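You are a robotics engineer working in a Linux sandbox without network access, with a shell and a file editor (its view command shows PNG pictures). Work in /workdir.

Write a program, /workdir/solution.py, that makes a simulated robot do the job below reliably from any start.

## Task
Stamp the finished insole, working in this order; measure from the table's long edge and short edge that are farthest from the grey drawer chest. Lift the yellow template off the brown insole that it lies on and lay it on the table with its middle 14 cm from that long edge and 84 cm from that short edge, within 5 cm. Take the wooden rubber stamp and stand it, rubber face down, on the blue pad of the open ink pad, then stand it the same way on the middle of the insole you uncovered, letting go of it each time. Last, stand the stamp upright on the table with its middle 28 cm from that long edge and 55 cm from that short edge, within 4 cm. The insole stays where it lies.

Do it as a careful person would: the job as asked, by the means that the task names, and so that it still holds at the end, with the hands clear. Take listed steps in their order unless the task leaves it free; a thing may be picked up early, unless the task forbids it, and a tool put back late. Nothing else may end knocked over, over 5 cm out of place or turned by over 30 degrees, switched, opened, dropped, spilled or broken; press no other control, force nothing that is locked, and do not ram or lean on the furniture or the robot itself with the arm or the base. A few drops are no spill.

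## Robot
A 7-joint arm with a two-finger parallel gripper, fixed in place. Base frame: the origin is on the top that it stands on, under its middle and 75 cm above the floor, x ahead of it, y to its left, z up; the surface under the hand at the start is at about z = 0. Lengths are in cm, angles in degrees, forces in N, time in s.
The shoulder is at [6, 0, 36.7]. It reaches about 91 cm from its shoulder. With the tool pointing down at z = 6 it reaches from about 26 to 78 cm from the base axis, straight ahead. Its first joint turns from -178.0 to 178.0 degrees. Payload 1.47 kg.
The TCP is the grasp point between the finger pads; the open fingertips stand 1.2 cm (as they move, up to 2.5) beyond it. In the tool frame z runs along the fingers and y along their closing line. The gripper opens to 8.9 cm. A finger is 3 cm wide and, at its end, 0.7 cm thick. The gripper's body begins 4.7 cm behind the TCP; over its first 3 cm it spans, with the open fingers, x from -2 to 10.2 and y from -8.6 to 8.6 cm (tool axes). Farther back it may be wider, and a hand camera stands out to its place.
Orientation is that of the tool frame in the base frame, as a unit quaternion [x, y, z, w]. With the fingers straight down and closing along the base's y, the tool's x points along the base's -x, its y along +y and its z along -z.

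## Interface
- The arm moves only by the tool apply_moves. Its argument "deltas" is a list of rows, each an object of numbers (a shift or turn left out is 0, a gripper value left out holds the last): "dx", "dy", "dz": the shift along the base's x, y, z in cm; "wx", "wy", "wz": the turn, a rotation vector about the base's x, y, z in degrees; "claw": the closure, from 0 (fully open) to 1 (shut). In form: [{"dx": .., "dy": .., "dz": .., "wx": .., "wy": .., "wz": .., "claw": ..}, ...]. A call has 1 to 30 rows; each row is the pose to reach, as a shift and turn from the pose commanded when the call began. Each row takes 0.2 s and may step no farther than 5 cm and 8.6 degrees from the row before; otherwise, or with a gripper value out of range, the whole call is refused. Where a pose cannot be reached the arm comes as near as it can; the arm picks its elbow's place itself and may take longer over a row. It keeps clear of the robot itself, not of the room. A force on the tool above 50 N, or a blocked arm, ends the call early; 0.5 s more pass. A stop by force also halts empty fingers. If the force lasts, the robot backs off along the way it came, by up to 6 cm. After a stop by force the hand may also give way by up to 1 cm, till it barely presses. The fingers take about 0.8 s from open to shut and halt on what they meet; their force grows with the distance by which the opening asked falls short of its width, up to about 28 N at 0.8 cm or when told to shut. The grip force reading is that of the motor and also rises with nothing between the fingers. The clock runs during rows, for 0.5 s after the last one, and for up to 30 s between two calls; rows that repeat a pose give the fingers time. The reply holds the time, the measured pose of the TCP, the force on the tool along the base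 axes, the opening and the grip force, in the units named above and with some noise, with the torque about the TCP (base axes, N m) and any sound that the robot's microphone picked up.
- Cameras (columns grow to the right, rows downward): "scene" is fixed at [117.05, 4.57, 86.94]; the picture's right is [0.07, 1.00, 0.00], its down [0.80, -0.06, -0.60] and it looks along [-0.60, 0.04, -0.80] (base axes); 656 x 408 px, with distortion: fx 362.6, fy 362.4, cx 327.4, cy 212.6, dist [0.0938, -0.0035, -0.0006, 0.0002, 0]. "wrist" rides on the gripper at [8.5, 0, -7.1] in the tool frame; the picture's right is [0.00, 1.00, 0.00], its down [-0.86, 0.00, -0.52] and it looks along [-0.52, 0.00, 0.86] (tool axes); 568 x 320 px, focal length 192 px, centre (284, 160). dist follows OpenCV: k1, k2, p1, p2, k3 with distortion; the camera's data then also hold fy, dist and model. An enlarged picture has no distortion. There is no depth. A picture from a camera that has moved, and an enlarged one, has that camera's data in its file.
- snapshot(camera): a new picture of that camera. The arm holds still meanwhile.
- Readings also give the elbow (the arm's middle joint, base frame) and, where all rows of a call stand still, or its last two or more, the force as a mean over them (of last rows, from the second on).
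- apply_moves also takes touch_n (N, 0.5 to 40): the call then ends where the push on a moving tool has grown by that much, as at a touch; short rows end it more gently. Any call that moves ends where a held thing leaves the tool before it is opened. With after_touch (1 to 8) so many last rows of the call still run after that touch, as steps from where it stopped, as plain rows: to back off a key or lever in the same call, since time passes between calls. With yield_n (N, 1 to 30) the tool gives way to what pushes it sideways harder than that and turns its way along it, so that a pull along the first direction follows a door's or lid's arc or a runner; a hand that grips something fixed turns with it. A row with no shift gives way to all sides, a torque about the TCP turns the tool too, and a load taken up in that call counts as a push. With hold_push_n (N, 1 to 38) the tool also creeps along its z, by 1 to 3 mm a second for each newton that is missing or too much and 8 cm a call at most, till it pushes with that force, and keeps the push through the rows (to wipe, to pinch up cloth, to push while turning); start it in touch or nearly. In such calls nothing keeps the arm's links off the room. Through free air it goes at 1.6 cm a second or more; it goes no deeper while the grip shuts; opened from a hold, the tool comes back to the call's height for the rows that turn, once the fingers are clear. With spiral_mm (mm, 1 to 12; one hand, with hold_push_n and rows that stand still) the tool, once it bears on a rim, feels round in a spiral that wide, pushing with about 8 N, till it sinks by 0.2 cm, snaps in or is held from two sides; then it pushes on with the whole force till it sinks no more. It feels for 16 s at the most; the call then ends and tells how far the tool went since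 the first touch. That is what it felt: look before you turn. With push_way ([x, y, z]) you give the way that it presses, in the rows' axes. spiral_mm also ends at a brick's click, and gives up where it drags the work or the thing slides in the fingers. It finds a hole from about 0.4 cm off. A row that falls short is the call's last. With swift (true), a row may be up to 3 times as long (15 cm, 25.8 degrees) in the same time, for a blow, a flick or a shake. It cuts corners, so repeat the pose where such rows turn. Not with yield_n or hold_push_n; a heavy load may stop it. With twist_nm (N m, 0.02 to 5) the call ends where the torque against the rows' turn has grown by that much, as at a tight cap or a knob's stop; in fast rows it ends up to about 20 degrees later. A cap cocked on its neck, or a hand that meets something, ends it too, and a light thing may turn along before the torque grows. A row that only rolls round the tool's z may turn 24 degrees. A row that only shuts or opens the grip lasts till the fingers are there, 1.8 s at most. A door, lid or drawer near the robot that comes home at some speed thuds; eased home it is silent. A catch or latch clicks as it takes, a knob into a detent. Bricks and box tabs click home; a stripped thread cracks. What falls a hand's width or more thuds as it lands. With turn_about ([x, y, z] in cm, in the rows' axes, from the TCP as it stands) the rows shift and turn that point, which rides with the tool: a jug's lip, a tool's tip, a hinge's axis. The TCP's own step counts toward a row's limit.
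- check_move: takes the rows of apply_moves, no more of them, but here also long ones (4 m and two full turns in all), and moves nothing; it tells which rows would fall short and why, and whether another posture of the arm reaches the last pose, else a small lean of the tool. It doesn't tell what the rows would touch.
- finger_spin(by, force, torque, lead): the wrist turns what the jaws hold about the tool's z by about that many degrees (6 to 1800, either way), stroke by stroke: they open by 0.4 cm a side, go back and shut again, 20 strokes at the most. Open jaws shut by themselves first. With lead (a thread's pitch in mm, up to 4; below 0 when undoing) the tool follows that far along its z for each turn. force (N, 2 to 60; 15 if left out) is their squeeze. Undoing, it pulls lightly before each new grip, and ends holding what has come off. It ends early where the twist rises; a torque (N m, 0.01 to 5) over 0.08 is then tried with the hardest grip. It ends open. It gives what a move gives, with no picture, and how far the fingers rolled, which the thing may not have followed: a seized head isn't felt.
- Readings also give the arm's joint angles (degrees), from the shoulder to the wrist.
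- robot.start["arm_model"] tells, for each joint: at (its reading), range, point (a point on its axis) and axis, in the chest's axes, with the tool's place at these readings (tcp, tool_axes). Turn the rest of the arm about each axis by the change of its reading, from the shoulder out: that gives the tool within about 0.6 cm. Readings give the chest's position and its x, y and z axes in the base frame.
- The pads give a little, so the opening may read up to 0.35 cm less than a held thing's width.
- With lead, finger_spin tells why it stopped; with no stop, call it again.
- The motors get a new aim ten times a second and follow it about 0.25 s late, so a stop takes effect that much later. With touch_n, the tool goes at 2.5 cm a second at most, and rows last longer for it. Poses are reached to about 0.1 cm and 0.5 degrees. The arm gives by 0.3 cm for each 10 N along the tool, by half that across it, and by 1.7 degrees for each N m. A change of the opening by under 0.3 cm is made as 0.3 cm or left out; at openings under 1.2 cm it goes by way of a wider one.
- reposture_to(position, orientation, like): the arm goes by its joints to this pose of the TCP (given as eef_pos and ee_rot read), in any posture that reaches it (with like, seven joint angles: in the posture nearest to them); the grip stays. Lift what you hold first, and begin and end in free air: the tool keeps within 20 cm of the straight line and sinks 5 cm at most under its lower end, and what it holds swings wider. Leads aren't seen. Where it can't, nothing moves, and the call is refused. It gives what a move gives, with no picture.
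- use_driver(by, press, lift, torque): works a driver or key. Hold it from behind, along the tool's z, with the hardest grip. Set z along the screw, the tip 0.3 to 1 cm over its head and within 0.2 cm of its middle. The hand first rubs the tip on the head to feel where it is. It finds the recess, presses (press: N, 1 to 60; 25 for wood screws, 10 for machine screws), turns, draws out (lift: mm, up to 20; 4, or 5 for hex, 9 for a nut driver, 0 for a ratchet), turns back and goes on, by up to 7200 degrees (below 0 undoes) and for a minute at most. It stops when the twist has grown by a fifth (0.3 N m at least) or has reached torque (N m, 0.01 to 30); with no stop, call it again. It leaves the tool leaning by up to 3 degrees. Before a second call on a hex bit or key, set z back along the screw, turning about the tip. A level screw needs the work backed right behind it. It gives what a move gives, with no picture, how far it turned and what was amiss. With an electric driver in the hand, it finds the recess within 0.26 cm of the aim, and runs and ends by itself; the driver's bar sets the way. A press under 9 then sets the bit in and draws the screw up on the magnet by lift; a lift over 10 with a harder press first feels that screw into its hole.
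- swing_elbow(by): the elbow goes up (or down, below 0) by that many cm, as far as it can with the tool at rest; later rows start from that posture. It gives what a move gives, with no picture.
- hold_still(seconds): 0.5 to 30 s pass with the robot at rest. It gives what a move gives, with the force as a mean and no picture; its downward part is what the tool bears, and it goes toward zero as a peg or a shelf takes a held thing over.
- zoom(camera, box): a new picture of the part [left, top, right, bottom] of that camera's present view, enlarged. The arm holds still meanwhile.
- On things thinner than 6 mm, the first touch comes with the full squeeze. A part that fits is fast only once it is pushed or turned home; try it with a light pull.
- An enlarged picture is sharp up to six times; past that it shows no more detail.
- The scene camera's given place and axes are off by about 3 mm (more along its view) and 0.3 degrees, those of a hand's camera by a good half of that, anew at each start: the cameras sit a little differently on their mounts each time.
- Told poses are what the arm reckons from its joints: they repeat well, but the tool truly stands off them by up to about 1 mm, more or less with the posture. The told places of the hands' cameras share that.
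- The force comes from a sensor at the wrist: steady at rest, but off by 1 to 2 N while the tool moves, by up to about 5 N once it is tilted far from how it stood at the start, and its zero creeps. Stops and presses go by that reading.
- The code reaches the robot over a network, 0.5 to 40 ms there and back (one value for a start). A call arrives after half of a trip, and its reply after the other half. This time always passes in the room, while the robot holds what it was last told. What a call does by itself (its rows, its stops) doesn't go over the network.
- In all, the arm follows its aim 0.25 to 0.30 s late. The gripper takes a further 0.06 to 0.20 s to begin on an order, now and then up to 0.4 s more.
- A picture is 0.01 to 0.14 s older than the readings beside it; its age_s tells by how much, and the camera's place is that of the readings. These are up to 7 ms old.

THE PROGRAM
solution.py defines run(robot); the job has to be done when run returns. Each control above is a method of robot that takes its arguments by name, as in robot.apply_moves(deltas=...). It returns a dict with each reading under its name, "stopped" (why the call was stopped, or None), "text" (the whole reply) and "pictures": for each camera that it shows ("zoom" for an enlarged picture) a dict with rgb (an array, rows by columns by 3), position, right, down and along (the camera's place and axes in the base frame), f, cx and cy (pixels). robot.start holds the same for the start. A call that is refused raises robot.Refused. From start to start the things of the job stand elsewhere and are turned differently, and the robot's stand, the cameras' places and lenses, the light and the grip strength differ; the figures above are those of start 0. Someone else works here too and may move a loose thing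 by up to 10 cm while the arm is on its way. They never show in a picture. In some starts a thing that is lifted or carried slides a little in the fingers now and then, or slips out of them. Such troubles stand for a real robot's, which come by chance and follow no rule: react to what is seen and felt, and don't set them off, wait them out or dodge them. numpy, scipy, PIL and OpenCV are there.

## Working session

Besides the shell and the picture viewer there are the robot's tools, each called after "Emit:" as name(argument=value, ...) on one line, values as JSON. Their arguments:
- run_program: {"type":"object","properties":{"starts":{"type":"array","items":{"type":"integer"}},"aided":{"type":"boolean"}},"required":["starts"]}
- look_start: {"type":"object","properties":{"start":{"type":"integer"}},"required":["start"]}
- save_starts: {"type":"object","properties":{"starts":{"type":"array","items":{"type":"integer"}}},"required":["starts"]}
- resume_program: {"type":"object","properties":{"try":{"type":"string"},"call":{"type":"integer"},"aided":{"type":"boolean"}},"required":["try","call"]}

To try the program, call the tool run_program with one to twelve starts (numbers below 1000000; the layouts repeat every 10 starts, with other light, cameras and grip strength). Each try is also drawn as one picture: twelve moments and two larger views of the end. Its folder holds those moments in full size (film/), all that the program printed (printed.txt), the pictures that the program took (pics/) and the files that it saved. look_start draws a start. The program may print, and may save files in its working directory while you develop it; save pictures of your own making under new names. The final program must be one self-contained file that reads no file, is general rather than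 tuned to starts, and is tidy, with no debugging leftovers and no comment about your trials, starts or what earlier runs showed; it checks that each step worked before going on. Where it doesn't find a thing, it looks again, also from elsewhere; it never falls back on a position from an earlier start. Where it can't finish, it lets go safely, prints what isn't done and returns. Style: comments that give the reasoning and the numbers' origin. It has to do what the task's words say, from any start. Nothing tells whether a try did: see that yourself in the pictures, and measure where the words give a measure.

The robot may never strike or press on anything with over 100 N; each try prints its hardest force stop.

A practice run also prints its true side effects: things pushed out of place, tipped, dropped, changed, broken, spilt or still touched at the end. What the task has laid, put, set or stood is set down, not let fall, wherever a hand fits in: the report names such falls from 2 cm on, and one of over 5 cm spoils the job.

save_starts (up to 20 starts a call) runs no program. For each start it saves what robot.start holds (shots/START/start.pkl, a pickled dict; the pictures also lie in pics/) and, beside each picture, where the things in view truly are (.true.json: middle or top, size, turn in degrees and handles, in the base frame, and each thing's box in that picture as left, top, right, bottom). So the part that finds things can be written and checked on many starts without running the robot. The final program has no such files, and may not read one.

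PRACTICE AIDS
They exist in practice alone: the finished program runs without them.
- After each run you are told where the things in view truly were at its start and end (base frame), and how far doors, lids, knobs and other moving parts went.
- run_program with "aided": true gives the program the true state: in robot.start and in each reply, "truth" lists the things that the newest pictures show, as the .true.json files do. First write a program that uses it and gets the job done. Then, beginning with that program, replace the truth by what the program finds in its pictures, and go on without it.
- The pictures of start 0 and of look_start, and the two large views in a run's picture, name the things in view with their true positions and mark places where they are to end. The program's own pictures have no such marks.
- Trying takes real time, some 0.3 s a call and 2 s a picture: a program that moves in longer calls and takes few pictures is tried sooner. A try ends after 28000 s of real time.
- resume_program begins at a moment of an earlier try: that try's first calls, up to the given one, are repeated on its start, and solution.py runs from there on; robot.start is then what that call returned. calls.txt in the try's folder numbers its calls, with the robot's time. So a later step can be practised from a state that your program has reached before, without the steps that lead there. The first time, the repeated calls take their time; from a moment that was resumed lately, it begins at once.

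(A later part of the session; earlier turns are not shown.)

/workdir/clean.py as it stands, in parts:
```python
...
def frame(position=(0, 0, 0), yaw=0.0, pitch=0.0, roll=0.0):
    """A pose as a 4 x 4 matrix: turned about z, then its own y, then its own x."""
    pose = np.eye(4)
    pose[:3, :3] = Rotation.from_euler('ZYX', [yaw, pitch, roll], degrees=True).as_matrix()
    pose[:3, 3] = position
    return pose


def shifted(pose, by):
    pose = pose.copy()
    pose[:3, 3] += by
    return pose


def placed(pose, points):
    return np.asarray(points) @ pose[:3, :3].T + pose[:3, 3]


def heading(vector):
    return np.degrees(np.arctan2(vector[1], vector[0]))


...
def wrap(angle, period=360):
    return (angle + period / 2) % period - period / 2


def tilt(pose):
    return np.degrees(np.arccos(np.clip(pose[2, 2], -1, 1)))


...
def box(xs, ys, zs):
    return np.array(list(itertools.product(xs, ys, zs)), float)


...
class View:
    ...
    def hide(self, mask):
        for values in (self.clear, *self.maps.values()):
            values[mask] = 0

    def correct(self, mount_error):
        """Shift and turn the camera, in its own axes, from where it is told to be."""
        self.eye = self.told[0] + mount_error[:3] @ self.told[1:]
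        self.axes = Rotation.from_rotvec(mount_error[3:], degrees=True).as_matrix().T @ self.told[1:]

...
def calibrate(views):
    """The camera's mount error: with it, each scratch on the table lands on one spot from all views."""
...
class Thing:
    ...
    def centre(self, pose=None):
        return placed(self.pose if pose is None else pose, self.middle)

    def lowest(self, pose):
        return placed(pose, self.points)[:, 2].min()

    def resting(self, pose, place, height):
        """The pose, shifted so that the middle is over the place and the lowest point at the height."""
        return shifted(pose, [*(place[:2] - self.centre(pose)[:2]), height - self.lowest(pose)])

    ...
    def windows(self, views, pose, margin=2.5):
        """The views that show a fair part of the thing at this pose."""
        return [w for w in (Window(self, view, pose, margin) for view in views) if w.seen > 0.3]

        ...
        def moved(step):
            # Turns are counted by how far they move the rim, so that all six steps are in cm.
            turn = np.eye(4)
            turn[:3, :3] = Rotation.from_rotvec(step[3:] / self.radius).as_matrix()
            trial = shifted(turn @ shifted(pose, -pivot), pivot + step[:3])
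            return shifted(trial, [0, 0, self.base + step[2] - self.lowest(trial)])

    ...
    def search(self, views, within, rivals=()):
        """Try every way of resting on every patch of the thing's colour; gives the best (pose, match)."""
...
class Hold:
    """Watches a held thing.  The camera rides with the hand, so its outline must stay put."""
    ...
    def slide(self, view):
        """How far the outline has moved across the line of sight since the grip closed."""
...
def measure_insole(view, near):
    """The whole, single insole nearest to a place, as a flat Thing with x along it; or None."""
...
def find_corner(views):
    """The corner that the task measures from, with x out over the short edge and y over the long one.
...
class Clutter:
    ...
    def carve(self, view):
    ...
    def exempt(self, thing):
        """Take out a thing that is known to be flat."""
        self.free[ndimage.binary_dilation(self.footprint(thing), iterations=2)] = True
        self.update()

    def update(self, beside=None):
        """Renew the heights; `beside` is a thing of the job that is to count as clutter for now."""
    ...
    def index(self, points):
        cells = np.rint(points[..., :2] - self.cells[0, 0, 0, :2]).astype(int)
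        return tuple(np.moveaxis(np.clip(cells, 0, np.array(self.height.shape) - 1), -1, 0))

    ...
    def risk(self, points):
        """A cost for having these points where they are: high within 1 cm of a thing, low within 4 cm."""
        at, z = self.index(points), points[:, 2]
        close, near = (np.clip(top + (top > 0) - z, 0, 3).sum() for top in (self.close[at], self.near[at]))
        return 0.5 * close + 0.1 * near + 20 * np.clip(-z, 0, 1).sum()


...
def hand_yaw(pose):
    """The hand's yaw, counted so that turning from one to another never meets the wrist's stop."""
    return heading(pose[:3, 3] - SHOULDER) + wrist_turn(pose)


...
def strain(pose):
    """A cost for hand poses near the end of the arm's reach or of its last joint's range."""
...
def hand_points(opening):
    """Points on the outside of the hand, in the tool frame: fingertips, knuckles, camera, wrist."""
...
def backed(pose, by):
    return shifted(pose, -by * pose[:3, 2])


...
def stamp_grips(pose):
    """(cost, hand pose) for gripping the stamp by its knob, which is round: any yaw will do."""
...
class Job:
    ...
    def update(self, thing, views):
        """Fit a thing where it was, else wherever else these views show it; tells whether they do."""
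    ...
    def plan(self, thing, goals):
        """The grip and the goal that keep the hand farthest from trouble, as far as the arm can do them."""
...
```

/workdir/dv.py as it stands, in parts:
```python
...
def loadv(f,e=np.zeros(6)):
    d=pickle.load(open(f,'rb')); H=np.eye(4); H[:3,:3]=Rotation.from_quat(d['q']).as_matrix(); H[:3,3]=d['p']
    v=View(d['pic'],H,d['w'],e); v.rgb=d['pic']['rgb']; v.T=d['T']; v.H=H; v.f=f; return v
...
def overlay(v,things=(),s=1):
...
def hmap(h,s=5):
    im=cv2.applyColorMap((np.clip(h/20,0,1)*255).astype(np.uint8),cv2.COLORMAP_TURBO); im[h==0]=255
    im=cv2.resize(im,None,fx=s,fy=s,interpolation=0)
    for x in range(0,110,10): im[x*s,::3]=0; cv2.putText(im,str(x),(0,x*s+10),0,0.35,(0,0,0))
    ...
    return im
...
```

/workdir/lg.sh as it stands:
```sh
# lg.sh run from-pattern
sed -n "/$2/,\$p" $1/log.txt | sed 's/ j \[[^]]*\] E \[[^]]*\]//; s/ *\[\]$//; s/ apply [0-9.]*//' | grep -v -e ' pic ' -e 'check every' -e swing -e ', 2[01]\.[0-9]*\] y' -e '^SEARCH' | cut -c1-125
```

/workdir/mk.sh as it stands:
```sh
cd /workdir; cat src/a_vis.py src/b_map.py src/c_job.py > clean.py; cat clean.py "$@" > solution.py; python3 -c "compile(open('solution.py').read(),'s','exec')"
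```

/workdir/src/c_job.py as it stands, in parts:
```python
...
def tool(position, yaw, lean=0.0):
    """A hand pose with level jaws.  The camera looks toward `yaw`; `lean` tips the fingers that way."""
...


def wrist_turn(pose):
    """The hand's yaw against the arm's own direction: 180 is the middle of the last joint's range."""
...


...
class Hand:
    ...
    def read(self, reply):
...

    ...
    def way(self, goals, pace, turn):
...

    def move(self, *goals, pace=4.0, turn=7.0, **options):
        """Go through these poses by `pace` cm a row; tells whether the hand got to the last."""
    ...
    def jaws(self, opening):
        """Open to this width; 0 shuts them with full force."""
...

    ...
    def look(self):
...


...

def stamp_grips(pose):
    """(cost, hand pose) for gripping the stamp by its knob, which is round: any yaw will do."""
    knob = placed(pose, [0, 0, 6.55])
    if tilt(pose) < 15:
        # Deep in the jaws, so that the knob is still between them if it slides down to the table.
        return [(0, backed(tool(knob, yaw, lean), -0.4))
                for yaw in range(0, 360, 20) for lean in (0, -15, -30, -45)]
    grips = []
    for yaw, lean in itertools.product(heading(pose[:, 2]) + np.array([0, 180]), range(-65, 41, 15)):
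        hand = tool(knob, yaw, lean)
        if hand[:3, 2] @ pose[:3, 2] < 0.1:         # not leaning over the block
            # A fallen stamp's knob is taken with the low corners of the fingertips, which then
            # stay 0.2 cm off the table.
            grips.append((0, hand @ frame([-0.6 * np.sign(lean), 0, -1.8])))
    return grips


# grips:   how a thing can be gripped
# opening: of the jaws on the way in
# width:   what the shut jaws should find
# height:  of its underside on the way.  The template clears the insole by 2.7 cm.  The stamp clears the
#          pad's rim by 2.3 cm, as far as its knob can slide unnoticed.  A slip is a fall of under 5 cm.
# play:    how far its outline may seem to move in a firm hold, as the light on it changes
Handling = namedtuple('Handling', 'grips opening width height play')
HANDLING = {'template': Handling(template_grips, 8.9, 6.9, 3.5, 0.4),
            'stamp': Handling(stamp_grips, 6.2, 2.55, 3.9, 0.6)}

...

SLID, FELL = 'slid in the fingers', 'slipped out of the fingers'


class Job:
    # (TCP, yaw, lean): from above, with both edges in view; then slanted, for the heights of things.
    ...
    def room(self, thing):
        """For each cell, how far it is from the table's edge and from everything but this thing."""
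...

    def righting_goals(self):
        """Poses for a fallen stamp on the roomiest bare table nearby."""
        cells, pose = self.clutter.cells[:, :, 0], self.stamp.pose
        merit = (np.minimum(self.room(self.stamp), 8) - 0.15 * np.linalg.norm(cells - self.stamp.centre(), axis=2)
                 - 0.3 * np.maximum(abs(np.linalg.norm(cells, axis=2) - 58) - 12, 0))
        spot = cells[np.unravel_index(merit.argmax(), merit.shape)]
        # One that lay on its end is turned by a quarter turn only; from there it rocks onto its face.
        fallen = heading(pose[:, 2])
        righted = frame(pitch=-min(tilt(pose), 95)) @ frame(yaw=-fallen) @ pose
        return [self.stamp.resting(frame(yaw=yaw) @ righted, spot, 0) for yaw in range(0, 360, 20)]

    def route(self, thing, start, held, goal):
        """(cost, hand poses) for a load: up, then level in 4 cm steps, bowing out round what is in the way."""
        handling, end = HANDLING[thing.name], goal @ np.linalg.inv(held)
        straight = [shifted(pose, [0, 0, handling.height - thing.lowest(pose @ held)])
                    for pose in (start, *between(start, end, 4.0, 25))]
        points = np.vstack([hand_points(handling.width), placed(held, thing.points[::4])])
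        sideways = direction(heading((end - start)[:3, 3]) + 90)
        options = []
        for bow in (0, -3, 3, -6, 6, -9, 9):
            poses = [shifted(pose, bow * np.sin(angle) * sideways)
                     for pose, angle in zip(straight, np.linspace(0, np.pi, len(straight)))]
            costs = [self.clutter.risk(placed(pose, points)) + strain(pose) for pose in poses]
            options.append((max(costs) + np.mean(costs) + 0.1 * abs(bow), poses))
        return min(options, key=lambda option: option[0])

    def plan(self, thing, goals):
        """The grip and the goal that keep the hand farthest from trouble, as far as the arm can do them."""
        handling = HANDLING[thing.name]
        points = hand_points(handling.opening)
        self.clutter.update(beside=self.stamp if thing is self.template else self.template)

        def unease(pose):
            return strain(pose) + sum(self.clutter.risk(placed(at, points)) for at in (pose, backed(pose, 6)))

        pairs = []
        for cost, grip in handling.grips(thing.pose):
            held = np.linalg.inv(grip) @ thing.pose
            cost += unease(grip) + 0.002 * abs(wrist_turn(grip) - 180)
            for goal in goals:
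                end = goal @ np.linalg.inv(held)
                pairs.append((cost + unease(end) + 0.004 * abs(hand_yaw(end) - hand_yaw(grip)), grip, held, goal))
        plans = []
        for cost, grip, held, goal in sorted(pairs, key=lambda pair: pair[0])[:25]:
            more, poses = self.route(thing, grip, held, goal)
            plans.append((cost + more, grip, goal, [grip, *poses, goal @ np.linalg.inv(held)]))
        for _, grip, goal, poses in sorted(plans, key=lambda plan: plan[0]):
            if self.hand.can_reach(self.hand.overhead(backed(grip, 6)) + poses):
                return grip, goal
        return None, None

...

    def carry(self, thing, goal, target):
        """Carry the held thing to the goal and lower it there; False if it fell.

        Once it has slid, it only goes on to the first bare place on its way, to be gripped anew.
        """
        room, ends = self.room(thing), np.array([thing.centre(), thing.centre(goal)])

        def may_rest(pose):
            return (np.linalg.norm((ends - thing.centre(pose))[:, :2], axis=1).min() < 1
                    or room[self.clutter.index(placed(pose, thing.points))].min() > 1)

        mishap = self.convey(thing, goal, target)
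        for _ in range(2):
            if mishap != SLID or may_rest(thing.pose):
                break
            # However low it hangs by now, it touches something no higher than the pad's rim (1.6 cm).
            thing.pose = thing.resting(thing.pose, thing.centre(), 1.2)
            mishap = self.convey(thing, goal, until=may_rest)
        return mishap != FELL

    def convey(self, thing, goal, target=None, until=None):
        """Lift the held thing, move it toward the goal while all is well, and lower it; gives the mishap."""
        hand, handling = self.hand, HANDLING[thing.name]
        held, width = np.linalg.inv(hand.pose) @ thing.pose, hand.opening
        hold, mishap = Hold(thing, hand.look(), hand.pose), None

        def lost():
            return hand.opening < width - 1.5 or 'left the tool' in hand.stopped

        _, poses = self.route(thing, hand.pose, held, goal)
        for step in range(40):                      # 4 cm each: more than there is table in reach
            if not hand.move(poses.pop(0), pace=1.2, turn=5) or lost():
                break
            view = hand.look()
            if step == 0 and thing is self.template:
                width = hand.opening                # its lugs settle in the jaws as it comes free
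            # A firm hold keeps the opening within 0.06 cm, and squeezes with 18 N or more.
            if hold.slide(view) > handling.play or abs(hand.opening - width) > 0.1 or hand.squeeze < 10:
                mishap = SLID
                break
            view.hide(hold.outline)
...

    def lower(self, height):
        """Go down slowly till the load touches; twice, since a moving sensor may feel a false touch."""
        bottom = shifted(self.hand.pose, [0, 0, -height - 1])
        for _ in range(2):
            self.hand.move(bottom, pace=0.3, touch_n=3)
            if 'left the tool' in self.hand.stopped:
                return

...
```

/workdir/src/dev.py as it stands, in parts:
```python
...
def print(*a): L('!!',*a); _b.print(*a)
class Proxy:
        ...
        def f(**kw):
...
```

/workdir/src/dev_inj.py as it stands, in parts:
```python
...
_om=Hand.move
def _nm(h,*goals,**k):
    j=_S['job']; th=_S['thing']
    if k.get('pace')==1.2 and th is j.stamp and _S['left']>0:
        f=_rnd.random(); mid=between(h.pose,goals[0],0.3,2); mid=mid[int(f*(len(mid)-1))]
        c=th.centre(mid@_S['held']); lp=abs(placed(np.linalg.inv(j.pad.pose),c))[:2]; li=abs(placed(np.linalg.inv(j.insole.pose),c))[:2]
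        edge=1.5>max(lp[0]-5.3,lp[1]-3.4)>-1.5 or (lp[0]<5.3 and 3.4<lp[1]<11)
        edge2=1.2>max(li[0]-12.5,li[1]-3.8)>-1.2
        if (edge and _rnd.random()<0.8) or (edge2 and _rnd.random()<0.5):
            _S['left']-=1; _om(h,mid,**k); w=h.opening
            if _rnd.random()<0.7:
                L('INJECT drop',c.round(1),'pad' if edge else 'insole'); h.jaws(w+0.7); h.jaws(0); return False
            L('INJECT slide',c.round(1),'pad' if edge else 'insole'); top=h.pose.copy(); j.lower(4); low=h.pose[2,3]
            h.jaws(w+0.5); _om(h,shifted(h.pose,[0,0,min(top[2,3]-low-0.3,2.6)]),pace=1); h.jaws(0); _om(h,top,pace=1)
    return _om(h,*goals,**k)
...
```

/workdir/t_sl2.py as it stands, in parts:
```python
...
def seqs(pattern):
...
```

Emit:
run_program(starts=[21,23,29,32,33], aided=true)

```text
start 21: the program ran to its end; ended at 346 s after 272 calls; force stops 0; side effects: none; picture: runs/018_start21/film.png
truly, at the start (base frame, cm): right marking template middle [42.6, 23.8, 1.0], turned -72.0 degrees; table front strip top [20.0, 21.5, 0.0], turned 180.0 degrees; rubber stamp middle [69.7, 9.1, 3.9], turned -24.0 degrees; ink pad top [49.0, -0.4, 1.4], turned 180.0 degrees; right insole middle [48.1, 19.0, 0.6], turned -90.0 degrees; table marking spot top [73.0, 10.0, 0.0], turned 180.0 degrees; marked left insole middle [29.4, -4.5, 7.4], turned 86.0 degrees; marked left insole middle [29.7, -3.9, 6.8], turned 87.0 degrees; marked left insole middle [30.4, -3.2, 5.5], turned 91.0 degrees; ink pad middle [49.0, -4.0, 0.8], turned 180.0 degrees; marked left insole middle [29.9, -4.5, 6.2], turned 87.0 degrees; marked left insole middle [30.7, -4.6, 4.9], turned 90.0 degrees; marked left insole middle [30.9, -4.1, 4.3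], turned 91.0 degrees; marked left insole middle [31.3, -5.0, 3.7], turned 93.0 degrees; marked left insole middle [32.4, -3.4, 1.8], turned 92.0 degrees; marked left insole middle [31.9, -5.5, 3.1], turned 93.0 degrees
truly, at the end (base frame, cm): right marking template middle [30.8, 21.6, 0.5], turned -58.0 degrees; table front strip top [20.0, 21.5, 0.0], turned 180.0 degrees; rubber stamp middle [59.8, 6.4, 3.9], turned 55.0 degrees; ink pad top [49.2, -0.4, 1.4], turned 180.0 degrees; right insole middle [48.1, 19.0, 0.6], turned -90.0 degrees; table marking spot top [73.0, 10.0, 0.0], turned 180.0 degrees; wedge insole middle [72.7, -16.6, 13.6], turned 156.0 degrees; wedge insole middle [73.3, -15.8, 12.9], turned 158.0 degrees; wedge insole middle [73.9, -15.3, 12.1], turned 160.0 degrees; wedge insole middle [74.4, -14.3, 11.4], turned 163.0 degrees; wedge insole middle [75.0, -12.4, 9.9], turned 165.0 degrees; wedge insole middle [75.3, -10.9, 9.2], turned 167.0 degrees; wedge insole middle [75.1, -13.6, 10.7], turned 162.0 degrees; wedge insole middle [75.9, -10.0, 8.5], turned 167.0 degrees; wedge insole middle [75.6, -10.2, 7.8], turned 170.0 degrees; wedge insole middle [76.4, -9.4, 7.0], turned 169.0 degrees
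The insole is stamped, and the template and the stamp are in their places.

start 23: the program ran to its end; ended at 251 s after 451 calls; force stops 0; side effects: stamp tipped; stamp was dropped, not set down; rubber stamp was let fall 5 cm into its place; picture: runs/018_start23/film.png
truly, at the start (base frame, cm): right marking template middle [42.6, 23.8, 1.0], turned -72.0 degrees; table front strip top [20.0, 21.5, 0.0], turned 180.0 degrees; rubber stamp middle [79.7, 19.1, 3.9], turned 31.0 degrees; ink pad top [49.0, -0.4, 1.4], turned 180.0 degrees; right insole middle [48.1, 19.0, 0.6], turned -90.0 degrees; table marking spot top [73.0, 10.0, 0.0], turned 180.0 degrees; marked left insole middle [30.4, -3.2, 5.5], turned 91.0 degrees; marked left insole middle [29.7, -3.9, 6.8], turned 87.0 degrees; marked left insole middle [29.4, -4.5, 7.4], turned 86.0 degrees; marked left insole middle [29.9, -4.5, 6.2], turned 87.0 degrees; marked left insole middle [30.9, -4.1, 4.3], turned 91.0 degrees; marked left insole middle [30.7, -4.6, 4.9], turned 90.0 degrees; marked left insole middle [32.4, -3.4, 1.8], turned 92.0 degrees; marked left insole middle [31.3, -5.0, 3.7], turned 93.0 degrees; marked left insole middle [31.7, -4.9, 2.5], turned 91.0 degrees; marked left insole middle [31.9, -5.5, 3.1], turned 93.0 degrees
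truly, at the end (base frame, cm): right marking template middle [30.9, 21.5, 0.5], turned -63.0 degrees; rubber stamp middle [63.6, 1.5, 2.3], turned 172.0 degrees; ink pad top [49.0, -0.4, 1.4], turned -180.0 degrees; right insole middle [48.1, 19.0, 0.6], turned -90.0 degrees; table marking spot top [73.0, 10.0, 0.0], turned 180.0 degrees; wedge insole middle [72.7, -16.6, 13.6], turned 156.0 degrees; wedge insole middle [73.3, -15.8, 12.9], turned 158.0 degrees; wedge insole middle [73.9, -15.3, 12.1], turned 160.0 degrees; wedge insole middle [74.4, -14.3, 11.4], turned 163.0 degrees; wedge insole middle [75.1, -13.6, 10.7], turned 162.0 degrees; wedge insole middle [75.0, -12.4, 9.9], turned 165.0 degrees; wedge insole middle [75.3, -10.9, 9.2], turned 167.0 degrees; wedge insole middle [75.9, -10.0, 8.5], turned 167.0 degrees; paper slip middle [64.0, -7.5, 0.1], its own corners [[66.5, -3.8, 0.0], [61.5, -3.8, 0.0], [61.5, -11.2, 0.0], [66.5, -11.2, 0.0]], 100% lying open; wedge insole middle [76.4, -9.4, 7.0], turned 169.0 degrees; ink pad middle [49.0, -4.0, 0.8], turned -180.0 degrees
The stamp slipped out of the fingers.
Stopped: the stamp could not be put in its place.  Not done: stand the stamp on the ink pad; stand the stamp on the insole; stand the stamp on the table; see that template and stamp are still in their places

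start 29: the program ran to its end; ended at 282 s after 239 calls; force stops 0; side effects: none; picture: runs/018_start29/film.png
truly, at the start (base frame, cm): right marking template middle [42.5, 23.8, 1.0], turned -72.0 degrees; table front strip top [20.0, 21.5, 0.0], turned -180.0 degrees; rubber stamp middle [75.4, 17.0, 3.9], turned -51.0 degrees; ink pad top [49.0, -0.4, 1.4], turned -180.0 degrees; right insole middle [48.1, 19.0, 0.6], turned -90.0 degrees; table marking spot top [73.0, 10.0, 0.0], turned -180.0 degrees; wedge insole middle [72.8, -16.6, 13.6], turned 157.0 degrees; wedge insole middle [73.4, -15.8, 12.9], turned 158.0 degrees; pen refill middle [42.9, -25.2, 0.3], turned -20.0 degrees; work sheet middle [58.0, -23.3, 0.0], its own corners [[65.6, -13.1, 0.0], [50.8, -12.8, 0.0], [50.4, -33.5, 0.0], [65.2, -33.8, 0.0]], 100% lying open; pen refill middle [42.2, -26.7, 0.3], turned -19.0 degrees; wedge insole middle [74.0, -15.3, 12.1], turned 160.0 degrees; plastic sleeve middle [41.6, -27.2, 0.4]; pen refill middle [41.8, -28.3, 0.3], turned -21.0 degrees; wedge insole middle [74.5, -14.3, 11.4], turned 163.0 degrees; pen refill middle [41.2, -29.6, 0.3], turned -19.0 degrees
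truly, at the end (base frame, cm): right marking template middle [30.6, 20.6, 0.5], turned -47.0 degrees; table front strip top [20.0, 21.5, 0.0], turned -180.0 degrees; rubber stamp middle [59.5, 6.5, 3.9], turned -81.0 degrees; ink pad top [49.4, -0.2, 1.4], turned 179.0 degrees; right insole middle [48.1, 19.0, 0.6], turned -90.0 degrees; table marking spot top [73.0, 10.0, 0.0], turned -180.0 degrees; wedge insole middle [72.8, -16.6, 13.6], turned 157.0 degrees; wedge insole middle [73.4, -15.8, 12.9], turned 158.0 degrees; wedge insole middle [74.0, -15.3, 12.1], turned 160.0 degrees; wedge insole middle [74.5, -14.3, 11.4], turned 163.0 degrees; wedge insole middle [75.0, -12.4, 9.9], turned 165.0 degrees; wedge insole middle [75.3, -10.9, 9.2], turned 167.0 degrees; wedge insole middle [75.2, -13.6, 10.7], turned 162.0 degrees; wedge insole middle [75.9, -10.0, 8.5], turned 167.0 degrees; wedge insole middle [75.6, -10.2, 7.8], turned 170.0 degrees; wedge insole middle [76.4, -9.4, 7.0], turned 169.0 degrees
The stamp slid in the fingers.
The stamp slid in the fingers.
The stamp slipped out of the fingers.
The insole is stamped, and the template and the stamp are in their places.

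start 32: the program ran to its end; ended at 392 s after 321 calls; force stops 0; side effects: none; picture: runs/018_start32/film.png
truly, at the start (base frame, cm): right marking template middle [42.6, 23.8, 1.0], turned -72.0 degrees; table front strip top [20.0, 21.5, 0.0], turned 180.0 degrees; rubber stamp middle [73.6, 8.9, 3.9], turned 12.0 degrees; ink pad top [49.0, -0.4, 1.4], turned 180.0 degrees; right insole middle [48.1, 19.0, 0.6], turned -90.0 degrees; table marking spot top [73.0, 10.0, 0.0], turned 180.0 degrees; pen refill middle [42.8, -25.3, 0.3], turned -20.0 degrees; pen refill middle [42.2, -26.7, 0.3], turned -19.0 degrees; plastic sleeve middle [41.6, -27.3, 0.4]; pen refill middle [41.7, -28.3, 0.3], turned -21.0 degrees; pen refill middle [41.1, -29.6, 0.3], turned -19.0 degrees; work sheet middle [58.0, -23.3, 0.0], its own corners [[65.6, -13.1, 0.0], [50.8, -12.8, 0.0], [50.4, -33.5, 0.0], [65.2, -33.8, 0.0]], 100% lying open; marked left insole middle [29.4, -4.5, 7.4], turned 86.0 degrees; pen middle [35.0, -42.5, 0.5], turned -8.0 degrees; wedge insole middle [72.7, -16.6, 13.6], turned 156.0 degrees; marked left insole middle [29.9, -4.5, 6.2], turned 87.0 degrees
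truly, at the end (base frame, cm): right marking template middle [30.4, 21.7, 0.5], turned -57.0 degrees; table front strip top [20.0, 21.5, 0.0], turned 180.0 degrees; rubber stamp middle [59.7, 6.9, 3.9], turned -100.0 degrees; ink pad top [49.2, -0.3, 1.4], turned -180.0 degrees; right insole middle [48.1, 19.0, 0.6], turned -90.0 degrees; table marking spot top [73.0, 10.0, 0.0], turned 180.0 degrees; wedge insole middle [72.7, -16.6, 13.6], turned 156.0 degrees; wedge insole middle [73.3, -15.8, 12.9], turned 158.0 degrees; wedge insole middle [73.9, -15.3, 12.1], turned 160.0 degrees; wedge insole middle [74.4, -14.3, 11.4], turned 163.0 degrees; wedge insole middle [75.0, -12.4, 9.9], turned 165.0 degrees; wedge insole middle [75.3, -10.9, 9.2], turned 167.0 degrees; wedge insole middle [75.1, -13.6, 10.7], turned 162.0 degrees; wedge insole middle [75.9, -10.0, 8.5], turned 167.0 degrees; wedge insole middle [75.6, -10.2, 7.8], turned 170.0 degrees; wedge insole middle [76.4, -9.4, 7.0], turned 169.0 degrees
The stamp slid in the fingers.
The stamp slid in the fingers.
The stamp slipped out of the fingers.
The stamp slid in the fingers.
The insole is stamped, and the template and the stamp are in their places.

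start 33: the program ran to its end; ended at 380 s after 314 calls; force stops 0; side effects: none; picture: runs/018_start33/film.png
truly, at the start (base frame, cm): right marking template middle [42.5, 23.8, 1.0], turned -72.0 degrees; table front strip top [20.0, 21.5, 0.0], turned -180.0 degrees; rubber stamp middle [79.7, 19.1, 3.9], turned 31.0 degrees; ink pad top [49.0, -0.4, 1.4], turned -180.0 degrees; right insole middle [48.1, 19.0, 0.6], turned -90.0 degrees; table marking spot top [73.0, 10.0, 0.0], turned -180.0 degrees; marked left insole middle [29.7, -3.9, 6.8], turned 87.0 degrees; marked left insole middle [30.4, -3.2, 5.5], turned 91.0 degrees; marked left insole middle [29.4, -4.5, 7.4], turned 86.0 degrees; marked left insole middle [29.9, -4.5, 6.2], turned 87.0 degrees; marked left insole middle [30.9, -4.1, 4.3], turned 91.0 degrees; marked left insole middle [30.7, -4.6, 4.9], turned 90.0 degrees; marked left insole middle [32.4, -3.4, 1.8], turned 92.0 degrees; marked left insole middle [31.3, -5.0, 3.7], turned 93.0 degrees; marked left insole middle [31.7, -4.9, 2.5], turned 91.0 degrees; marked left insole middle [31.9, -5.5, 3.1], turned 93.0 degrees
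truly, at the end (base frame, cm): right marking template middle [30.3, 21.7, 0.5], turned -57.0 degrees; table front strip top [20.0, 21.5, 0.0], turned -180.0 degrees; rubber stamp middle [59.3, 6.7, 3.9], turned -80.0 degrees; ink pad top [49.1, -0.4, 1.4], turned 180.0 degrees; right insole middle [48.1, 19.0, 0.6], turned -90.0 degrees; table marking spot top [73.0, 10.0, 0.0], turned -180.0 degrees; wedge insole middle [72.8, -16.6, 13.6], turned 157.0 degrees; wedge insole middle [73.4, -15.8, 12.9], turned 158.0 degrees; wedge insole middle [74.0, -15.3, 12.1], turned 160.0 degrees; wedge insole middle [74.5, -14.3, 11.4], turned 163.0 degrees; wedge insole middle [75.0, -12.4, 9.9], turned 165.0 degrees; wedge insole middle [75.3, -10.9, 9.2], turned 167.0 degrees; wedge insole middle [75.2, -13.6, 10.7], turned 162.0 degrees; wedge insole middle [75.9, -10.0, 8.5], turned 167.0 degrees; wedge insole middle [75.6, -10.2, 7.8], turned 170.0 degrees; wedge insole middle [76.4, -9.4, 7.0], turned 169.0 degrees
The stamp slipped out of the fingers.
The insole is stamped, and the template and the stamp are in their places.
```

```bash
cd /workdir && python3 sc.py runs/018_*; n=$(grep -n "INJECT" runs/018_start23/log.txt | head -1 | cut -d: -f1); sed -n "$n,$((n+50))p" runs/018_start23/log.txt | sed 's/ j \[[^]]*\] E \[[^]]*\]//; s/ *\[\]$//; s/ apply [0-9.]*//' | cut -c1-170 | awk 'NR<24 || NR>42'; ls runs/018_start23/d*pkl | tail -1
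```

```text
018_start21 tpl 0.5 F3 Ey[ -2 -13] PAD(0.0 z5.3 t0) <<drop  pad>> #108 er stamp moved 4.9 #108 stamp tilt 91 INS(0.2 z4.6 t4) <<drop  insole>> #200 er stamp fell 3.1 #200 stamp tilt 91 END(0.6 z3.9 t0)
018_start23 tpl 0.5 F3 Ey[ -2 -11] <<drop  pad>> #84 stamp tilt 109 stamp slipped out no plan no plan no plan no plan no plan no plan no plan no plan no plan no plan no plan ped: the stamp co
018_start29 tpl 0.6 F2 Ey[ -2 -12] <<slide pad>> stamp slid in the <<slide pad>> stamp slid in the <<drop  pad>> stamp slipped out <<drop  pad>> PAD(0.3 z5.3 t0) INS(0.4 z4.6 t4) END(0.7 z3.9 t0)
018_start32 tpl 0.9 F5 Ey[-2 -6] stamp slid in the <<drop  pad>> #104 stamp tilt 17 stamp slid in the <<drop  pad>> stamp slipped out <<drop  pad>> <<drop  pad>> stamp slid in the PAD(0.4 z5.3 t0) INS(0.8 z4.6 t4) END(0.3 z3.9 t0)
018_start33 tpl 1.0 F4 Ey[ -2 -11] <<drop  pad>> #83 stamp tilt 91 stamp slipped out <<drop  pad>> <<drop  pad>> <<drop  pad>> PAD(0.4 z5.3 t0) INS(0.5 z4.6 t4) END(0.8 z3.9 t0)
INJECT drop [53.6  2.7  7.7] pad
  #84 [53.79, 2.66, 10.1] y153 l31 F [-0.5, 0.0, 0.6] w 3.23 0.0
      * er stamp [63.6  1.5  2.3] 172.0 109
  #85 [53.79, 2.66, 10.09] y153 l31 F [-0.5, -0.1, 0.8] w 0.0 17.3
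!! The stamp slipped out of the fingers.
  #86 [53.79, 2.66, 10.09] y153 l31 F [-0.4, -0.1, 0.7] w 6.15 0.0
  #87 [51.05, 4.15, 15.25] y153 l31 F [0.2, 0.0, 0.7] w 6.15 0.2
  #88 swing 109.4 [51.1, 4.11, 15.29] y153 l31 F [-0.1, -0.1, 1.1] w 6.15 0.1 t: 109.4  ['out of reach, approached as far as the arm can']
  #89 [47.1, 12.06, 20.96] y179 l17 F [0.1, -0.3, 0.7] w 6.15 0.1
  #90 [46.6, 13.38, 21.04] y183 l15 F [-0.9, -0.3, 0.4] w 6.15 0.1
  #91 pic 29
  #92 [47.75, -8.57, 20.99] y183 l15 F [-0.7, 0.1, 0.9] w 6.15 0.1
  #93 swing 115.6 [47.8, -8.58, 20.94] y183 l15 F [-0.3, -0.1, 0.8] w 6.15 0.0 t: 115.6  ['out of reach, approached as far as the arm can']
  #94 pic 30
SEARCH ('stamp', '[63.79  1.42  2.31] ypr[ 173.   72. -179.] tilt 108', 0.87)
UPDATE ('stamp', '[63.79  1.42  2.31] ypr[ 173.   72. -179.] tilt 108', 0.86)
  #95 [57.68, -9.74, 21.04] y182 l15 F [-0.4, -0.1, 0.1] w 6.15 0.0
  #96 pic 31
  #97 [57.04, 12.23, 20.94] y181 l15 F [-0.7, -0.2, 0.0] w 6.15 0.1
  #98 pic 32
UPDATE ('stamp', '[63.5   1.56  2.4 ] ypr[ 176.   69. -176.] tilt 111', 0.82)
UPDATE ('ink pad', '[49.33 -0.7   1.41] ypr[ 1.  0. -0.] tilt 0', 0.88)
  #99 check would fall short: row 2, 3 (row 2: the arm is stretched; short by 1.2 cm and 3.0 degrees; another posture of the arm reaches the last pose)
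  #119 check would fall short: row 3, 4, 5, 6, 7 (row 3: the arm is stretched; short by 5.2 cm and 16.0 degrees; another posture of the arm reaches the last pose)
  #120 check would fall short: row 5, 6, 7, 8, 9 (row 5: the arm is stretched; short by 3.5 cm and 34.0 degrees; another posture of the arm reaches the last pose)
  #121 check would fall short: row 3, 4, 5, 6, 7 (row 3: the arm is stretched; short by 5.2 cm and 16.0 degrees; another posture of the arm reaches the last pose)
  #122 check would fall short: row 3, 4, 5, 6, 7, 14, 15 (row 3: the arm is stretched; short by 5.2 cm and 16.0 degrees; no clear posture reaches the last pose fro
  #123 check would fall short: row 4, 5, 6, 7, 8, 9 (row 4: the arm is stretched; short by 0.5 cm and 5.0 degrees; another posture of the arm reaches the last pose
PLAN ('None', 'None')
  #124 [57.07, 12.29, 34.01] y181 l16 F [-0.4, -0.5, 0.9] w 6.15 0.1
  #125 repos 125.5 [44.96, 10.02, 38.02] y100 l0 F [-0.5, -0.1, 0.0] w 6.15 0.1
  #126 [50.93, 11.23, 29.44] y141 l8 F [-0.5, 0.4, 0.1] w 6.15 0.0
runs/018_start23/d054_pic.pkl
```

```bash
cd /workdir && cat > t_plan.py <<'EOF'
import sys,re; sys.path.insert(0,'/workdir')
from dv import *
class R:
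    start=dict(eef_pos=[40,0,20],ee_rot=[0,1,0,0],grip_width=8.9,grip_force=0,elbow=[0,0,60],stopped=None)
def load_job(run,upto):
    j=Job(R()); vs=[loadv(f'{run}/d{k:03d}_pic.pkl') for k in range(4)]; e=calibrate(vs); j.corner=find_corner(vs)
    for k in range(upto+1):
        v=loadv(f'{run}/d{k:03d}_pic.pkl',e)
        if v.H[2,3]>19: j.clutter.carve(v); last=v
        if j.insole is None and 27<v.H[2,3]<31 and k>5:
            j.insole=measure_insole(v,np.array([43,24,1.])); j.insole and j.clutter.exempt(j.insole)
    T=last.T; j.pad.pose=frame(T['ink pad_top'][0],T['ink pad_top'][1]); c,y,_=T['right marking template']; j.template.pose=frame([c[0],c[1],0],y+180)
    return j,last
if __name__=='__main__':
    j,v=load_job('runs/018_start23',32); P=frame((0,0,0),176,69,-176); j.stamp.pose=shifted(P,np.array([63.5,1.56,2.4])-j.stamp.centre(P))
    pts=hand_points(6.2); j.clutter.update(beside=j.template)
    for c,g in stamp_grips(j.stamp.pose):
        print(round(hand_yaw(g)),round(180-tilt(g)),g[:3,2].round(1),'strain %.1f'%strain(g),'risk %.1f %.1f'%tuple(j.clutter.risk(placed(a,pts)) for a in(g,backed(g,6))))
    h=hmap(j.clutter.height,4); a=cv2.resize(v.rgb[...,::-1],None,fx=440/320,fy=440/320)
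    cv2.imwrite('view/plan.png',np.hstack([a,h]))
EOF
python3 t_plan.py
```

```text
352 65 [-0.9  0.1 -0.4] strain 47.4 risk 20.1 20.5
352 50 [-0.8  0.1 -0.6] strain 34.6 risk 18.1 15.6
352 35 [-0.6  0.1 -0.8] strain 20.6 risk 14.3 11.4
352 20 [-0.3  0.  -0.9] strain 6.5 risk 10.7 8.5
172 25 [-0.4  0.1 -0.9] strain 4.7 risk 16.4 13.4
172 40 [-0.6  0.1 -0.8] strain 19.2 risk 20.4 15.8
```

View /workdir/view/plan.png

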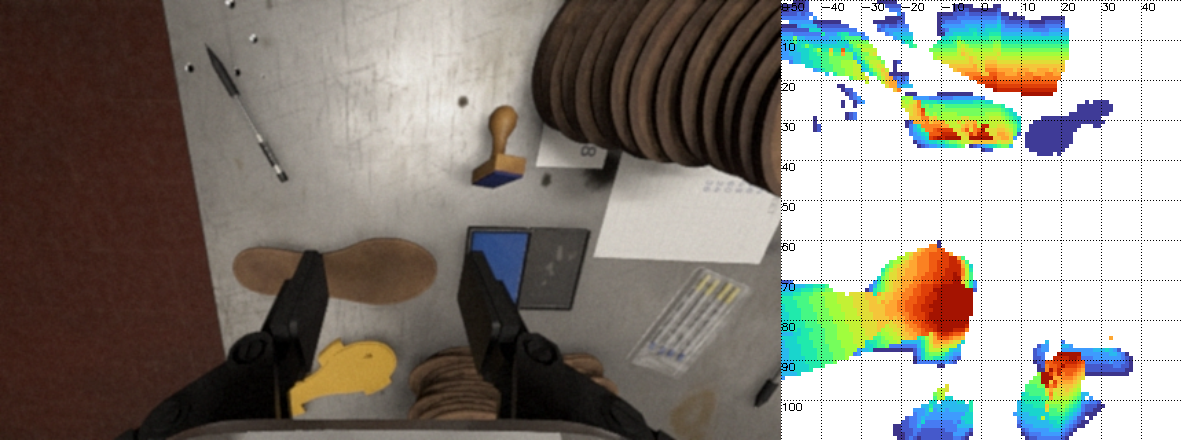

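```bash
cd /workdir && python3 - <<'EOF'
def sub(f,a,b):
    s=open(f).read(); assert s.count(a)==1,(f,a,s.count(a)); open(f,'w').write(s.replace(a,b))
def cut(f,a,b,new):
    s=open(f).read(); i=s.index(a); j=s.index(b,i); open(f,'w').write(s[:i]+new+s[j:])
C='src/c_job.py'
cut(C,'def stamp_grips(','# grips:   how','''def stamp_grips(pose):
    """(cost, hand pose) for gripping the stamp by its knob, which is round: any yaw will do."""
    knob = placed(pose, [0, 0, 6.55])
    if tilt(pose) < 15:
        # Deep in the jaws, so that the knob is still between them if it slides down to the table.
        return [(0, backed(tool(knob, yaw, lean), -0.4))
                for yaw in range(0, 360, 20) for lean in (0, -15, -30, -45)]
    # A fallen stamp is gripped across its handle; if it lies on end, the raised end of its block will do too.
    spots = [knob] + [end for end in placed(pose, box([-1.8, 1.8], [0], [1.1])) if end[2] > 4]
    grips = []
    for spot, side, lean in itertools.product(spots, (0, 180), range(-65, 41, 15)):
        hand = tool(spot, heading(pose[:, 2]) + side, lean)
        if hand[:3, 2] @ pose[:3, 2] < 0.65:        # leaning over the block by 40 degrees at most
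            # Near the table only the low corners of the fingertips take hold; they stay 0.2 cm off it.
            grips.append((0, hand if spot[2] > 4 else hand @ frame([-0.6 * np.sign(lean), 0, -1.8])))
    return grips


''')
sub(C,'''# height:  of its underside on the way.  The template clears the insole by 2.7 cm.  The stamp clears the
#          pad's rim by 2.3 cm, as far as its knob can slide unnoticed.  A slip is a fall of under 5 cm.
''','''# height:  of its underside on the way: low, so that a slip is only a short fall.  The template clears
#          the insole by 2.7 cm; the stamp clears the pad's rim by 1.6 cm, as much as it can slide unseen
''')
sub(C,"6.2, 2.55, 3.9, 0.6)","6.2, 2.55, 3.2, 0.6)")
sub(C,"SLID, FELL = 'slid in the fingers', 'slipped out of the fingers'\n\n\n","")
cut(C,'    def righting_goals(','    def route(','''    def righting_goals(self):
        """Poses for a fallen stamp on the roomiest bare table nearby: upright, or at least easier to right."""
        cells, pose = self.clutter.cells[:, :, 0], self.stamp.pose
        merit = (np.minimum(self.room(self.stamp), 8) - 0.15 * np.linalg.norm(cells - self.stamp.centre(), axis=2)
                 - 0.3 * np.maximum(abs(np.linalg.norm(cells, axis=2) - 58) - 12, 0))
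        spot = cells[np.unravel_index(merit.argmax(), merit.shape)]
        lying = frame(yaw=-heading(pose[:, 2])) @ pose
        # One that lay on its end is turned by a quarter turn only; from there it rocks onto its face.
        poses = [frame(yaw=yaw, pitch=-min(tilt(pose), 95)) @ lying for yaw in range(0, 360, 20)]
        if tilt(pose) > 80:
            # The hand that rights it comes from the knob's side, so the knob should not point away.
            poses += [frame(yaw=heading(-spot) + yaw) @ lying for yaw in range(-90, 91, 30)]
        return [self.stamp.resting(pose, spot, 0) for pose in poses]

''')
cut(C,'        pairs = []\n        for cost, grip in handling','        plans = []','''        pairs = []
        for cost, grip in handling.grips(thing.pose):
            held, options = np.linalg.inv(grip) @ thing.pose, []
            cost += unease(grip) + 0.002 * abs(wrist_turn(grip) - 180)
            for goal in goals:
                end = goal @ np.linalg.inv(held)
                more = unease(end) + 0.004 * abs(hand_yaw(end) - hand_yaw(grip))
                # A goal that leaves it lying costs a further grip.
                options.append((cost + more + 5 * (tilt(goal) > 45), grip, held, goal))
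            pairs += sorted(options, key=lambda pair: pair[0])[:3]
''')
cut(C,'    def carry(self','    def lower(','''    def carry(self, thing, goal, target):
        """Carry the held thing to the goal, which goes with the target, and lower it; False if it fell.

        After a mishap it only goes on to the first bare place on its way, to be gripped anew.
        """
        start, offset = thing.centre(), np.linalg.inv(target.pose) @ goal if target else None

        def may_rest(pose):
            return (np.linalg.norm(([start, thing.centre(goal)] - thing.centre(pose))[:, :2], axis=1).min() < 1
                    or self.room(thing)[self.clutter.index(placed(pose, thing.points))].min() > 1)

        until = None
        for _ in range(3):
            outcome = self.convey(thing, goal, until)
            goal = target.pose @ offset if target else goal
            if outcome != 'mishap' or may_rest(thing.pose):
                break
            # However low it hangs by now, it touches something no higher than the pad's rim (1.6 cm).
            thing.pose, until = thing.resting(thing.pose, thing.centre(), 0.8), may_rest
        return outcome != 'fell'

    def convey(self, thing, goal, until):
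        """Lift the held thing, move it step by step while all is well, and lower it till it touches."""
        hand, handling = self.hand, HANDLING[thing.name]
        held, width = np.linalg.inv(hand.pose) @ thing.pose, hand.opening
        hold, outcome = Hold(thing, hand.look(), hand.pose), 'mishap'

        def lost():
            return hand.opening < width - 1.5 or 'left the tool' in hand.stopped

        _, poses = self.route(thing, hand.pose, held, goal)
        thing.base = 0.0
        for pose in poses:
            if not hand.move(pose, pace=1.2, turn=5) or lost():
                break
            view = hand.look()
            if pose is poses[0] and thing is self.template:
                width = hand.opening                # its lugs settle in the jaws as it comes free
            # A firm hold keeps the opening within 0.06 cm, and squeezes with 18 N or more.
            if hold.slide(view) > handling.play or abs(hand.opening - width) > 0.1 or hand.squeeze < 10:
                print(f'The {thing.name} slid in the fingers.')
                break
            # Someone may move the pad or the insole, and so would a stamp that has slid down unseen.
            view.hide(hold.outline)
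            if thing is self.stamp and (self.has_moved(self.pad, view) or self.has_moved(self.insole, view)):
                break
            if until and until(hand.pose @ held):
                break
        else:
            outcome, thing.base = 'arrived', thing.lowest(goal)
        if not lost():
            self.lower(thing.lowest(hand.pose @ held))
        thing.pose = hand.pose @ held
        if lost():
            print(f'The {thing.name} slipped out of the fingers.')
            return 'fell'
        return outcome

    @staticmethod
    def has_moved(flat, view):
        """Whether this view clearly shows the pad or insole somewhere else; if so, its pose is renewed."""
        last, yaw, stayed = flat.centre(), heading(flat.pose[:, 0]), flat.match([view], flat.pose)
        if stayed > 0.7 or not flat.windows([view], flat.pose):
            return False
        pose, match = flat.search([view], lambda place: np.linalg.norm(place - last) < 15)
        if match < max(0.7, stayed + 0.2):
            return False
        print(f'The {flat.name} has moved.')
        # A pad fits either way round: the lesser turn is the true one.
        flat.pose = frame(pose[:3, 3], yaw + wrap(heading(pose[:, 0]) - yaw, 180))
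        return True

''')
EOF
sh mk.sh src/dev.py src/dev_inj.py; cat > t_hm.py <<'EOF'
from t_sl2 import *
import t_plan
n=0; low=[]
for run in sorted(glob.glob('runs/01[78]_*'))+['runs/015_start25']:
    j,_=t_plan.load_job(run,24); e=calibrate([loadv(f'{run}/d{k:03d}_pic.pkl') for k in range(4)])
    if j.insole is None:
        j,_=t_plan.load_job(run,len(glob.glob(run+'/d*pkl'))-1)
    pad0=loadv(f'{run}/d000_pic.pkl').T['ink pad_top']; ins=j.insole.pose.copy()
    for _,ks,vs,w,th,rel in seqs(run):
        if th.name!='stamp': continue
        h=Hold(th,vs[0],vs[0].H)
        for k,v,r in zip(ks[1:],vs[1:],rel[1:]):
            v.correct(e); v.hide(h.outline); j.pad.pose=frame(pad0[0],pad0[1]); j.insole.pose=ins; n+=1
            for f in(j.pad,j.insole):
                m=f.match([v],f.pose)
                if f.windows([v],f.pose) and m<0.7:
                    t=time.time(); r=Job.has_moved(f,v); low.append((run[5:],k,f.name,round(float(m),2),r))
            if run=='runs/015_start25' and k>40: break
print(n,len(low)); print(*[l for l in low if l[4]],sep='\n'); print([l[2][:3]+str(l[3]) for l in low if not l[4]])
EOF
time python3 t_hm.py | grep -v "has moved"
```

```text
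292 5
('017_start26', 32, 'insole', 0.65, True)
('015_start25', 39, 'ink pad', 0.53, True)
('015_start25', 40, 'ink pad', 0.05, True)
('015_start25', 41, 'ink pad', 0.0, True)
('015_start25', 41, 'insole', 0.43, True)
[]
real	0m46.556s
user	0m47.809s
sys	0m0.868s
```

```bash
cd /workdir && python3 - <<'EOF'
def sub(f,a,b):
    s=open(f).read(); assert s.count(a)==1,(f,a,s.count(a)); open(f,'w').write(s.replace(a,b))
C='src/c_job.py'
sub(C,"        start, offset = thing.centre(), np.linalg.inv(target.pose) @ goal if target else None\n","        start, yaw, until = thing.centre(), heading(goal[:, 0]), None\n")
sub(C,"        until = None\n","")
sub(C,"            goal = target.pose @ offset if target else goal\n","""            if target:
                goal = frame(target.centre(), yaw + wrap(heading(target.pose[:, 0]) - yaw, 180))
""")
sub(C,"        last, yaw, stayed = flat.centre(), heading(flat.pose[:, 0]), flat.match([view], flat.pose)\n","        last, stayed = flat.centre(), flat.match([view], flat.pose)\n")
sub(C,"""        # A pad fits either way round: the lesser turn is the true one.
        flat.pose = frame(pose[:3, 3], yaw + wrap(heading(pose[:, 0]) - yaw, 180))
""","        flat.pose = pose\n")
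EOF
sh mk.sh src/dev.py src/dev_inj.py; grep -e FIND_INS -e "MATCH ('insole" runs/017_start26/log.txt; python3 - <<'EOF'
import sys; sys.path.insert(0,'/workdir')
from t_sl2 import *
import t_plan
run='runs/017_start26'; j,_=t_plan.load_job(run,24); e=calibrate([loadv(f'{run}/d{k:03d}_pic.pkl') for k in range(4)])
v=loadv(f'{run}/d032_pic.pkl',e); f=j.insole; p,m=f.search([v],lambda pl:np.linalg.norm(pl-f.centre())<15)
print(f.centre(),heading(f.pose[:,0]),f.centre(p),heading(p[:,0]),m,f.match([v],f.pose))
cv2.imwrite('view/one.png',np.hstack([overlay(v,[(f,f.pose)]),overlay(v,[(f,p)])]))
EOF
```

```text
FIND_INSOLE [47.77 18.82  0.8 ] ypr[91.  0.  0.] tilt 0
[47.79150037 18.79609701  0.8       ] 91.0724191072505 [49.12480277 18.68071903  0.80338701] 92.28466726442633 0.954064309500631 0.6738657731386833
```

View /workdir/view/one.png

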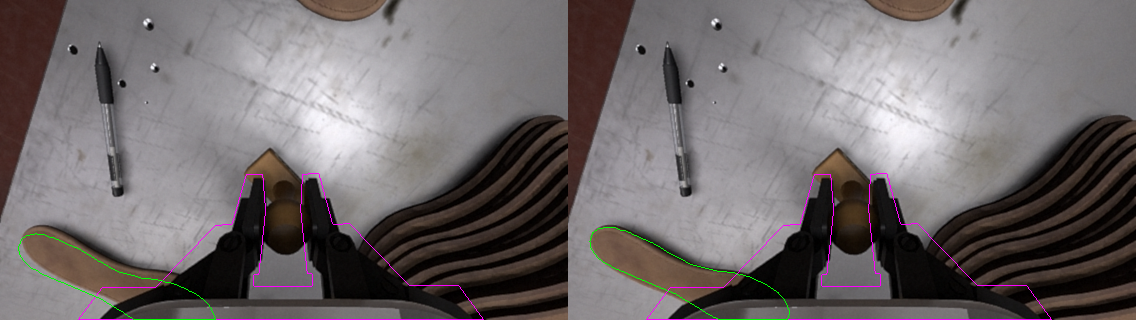

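```bash
cd /workdir && python3 - <<'EOF'
def sub(f,a,b):
    s=open(f).read(); assert s.count(a)==1,(f,a,s.count(a)); open(f,'w').write(s.replace(a,b))
C='src/c_job.py'
sub(C,'''    @staticmethod
    def has_moved(flat, view):
''','''    def has_moved(self, flat, view):
''')
sub(C,'''        if stayed > 0.7 or not flat.windows([view], flat.pose):
            return False
''','''        # From farther off the low camera sees it too aslant to tell.
        if np.linalg.norm((last - self.hand.pose[:3, 3])[:2]) > 15:
            return False
        if stayed > 0.7 or not flat.windows([view], flat.pose):
            return False
''')
s=open('src/dev_inj.py').read()
s=s.replace("h.jaws(w+0.7); h.jaws(0); return False","h.jaws(w+0.45); h.jaws(0); return _om(h,*goals,**k) if h.opening>1 else False").replace('top[2,3]-low-0.3,2.6','top[2,3]-low-0.1,2.9')
open('src/dev_inj.py','w').write(s)
EOF
sh mk.sh src/dev.py src/dev_inj.py
```

```text
(no output)
```

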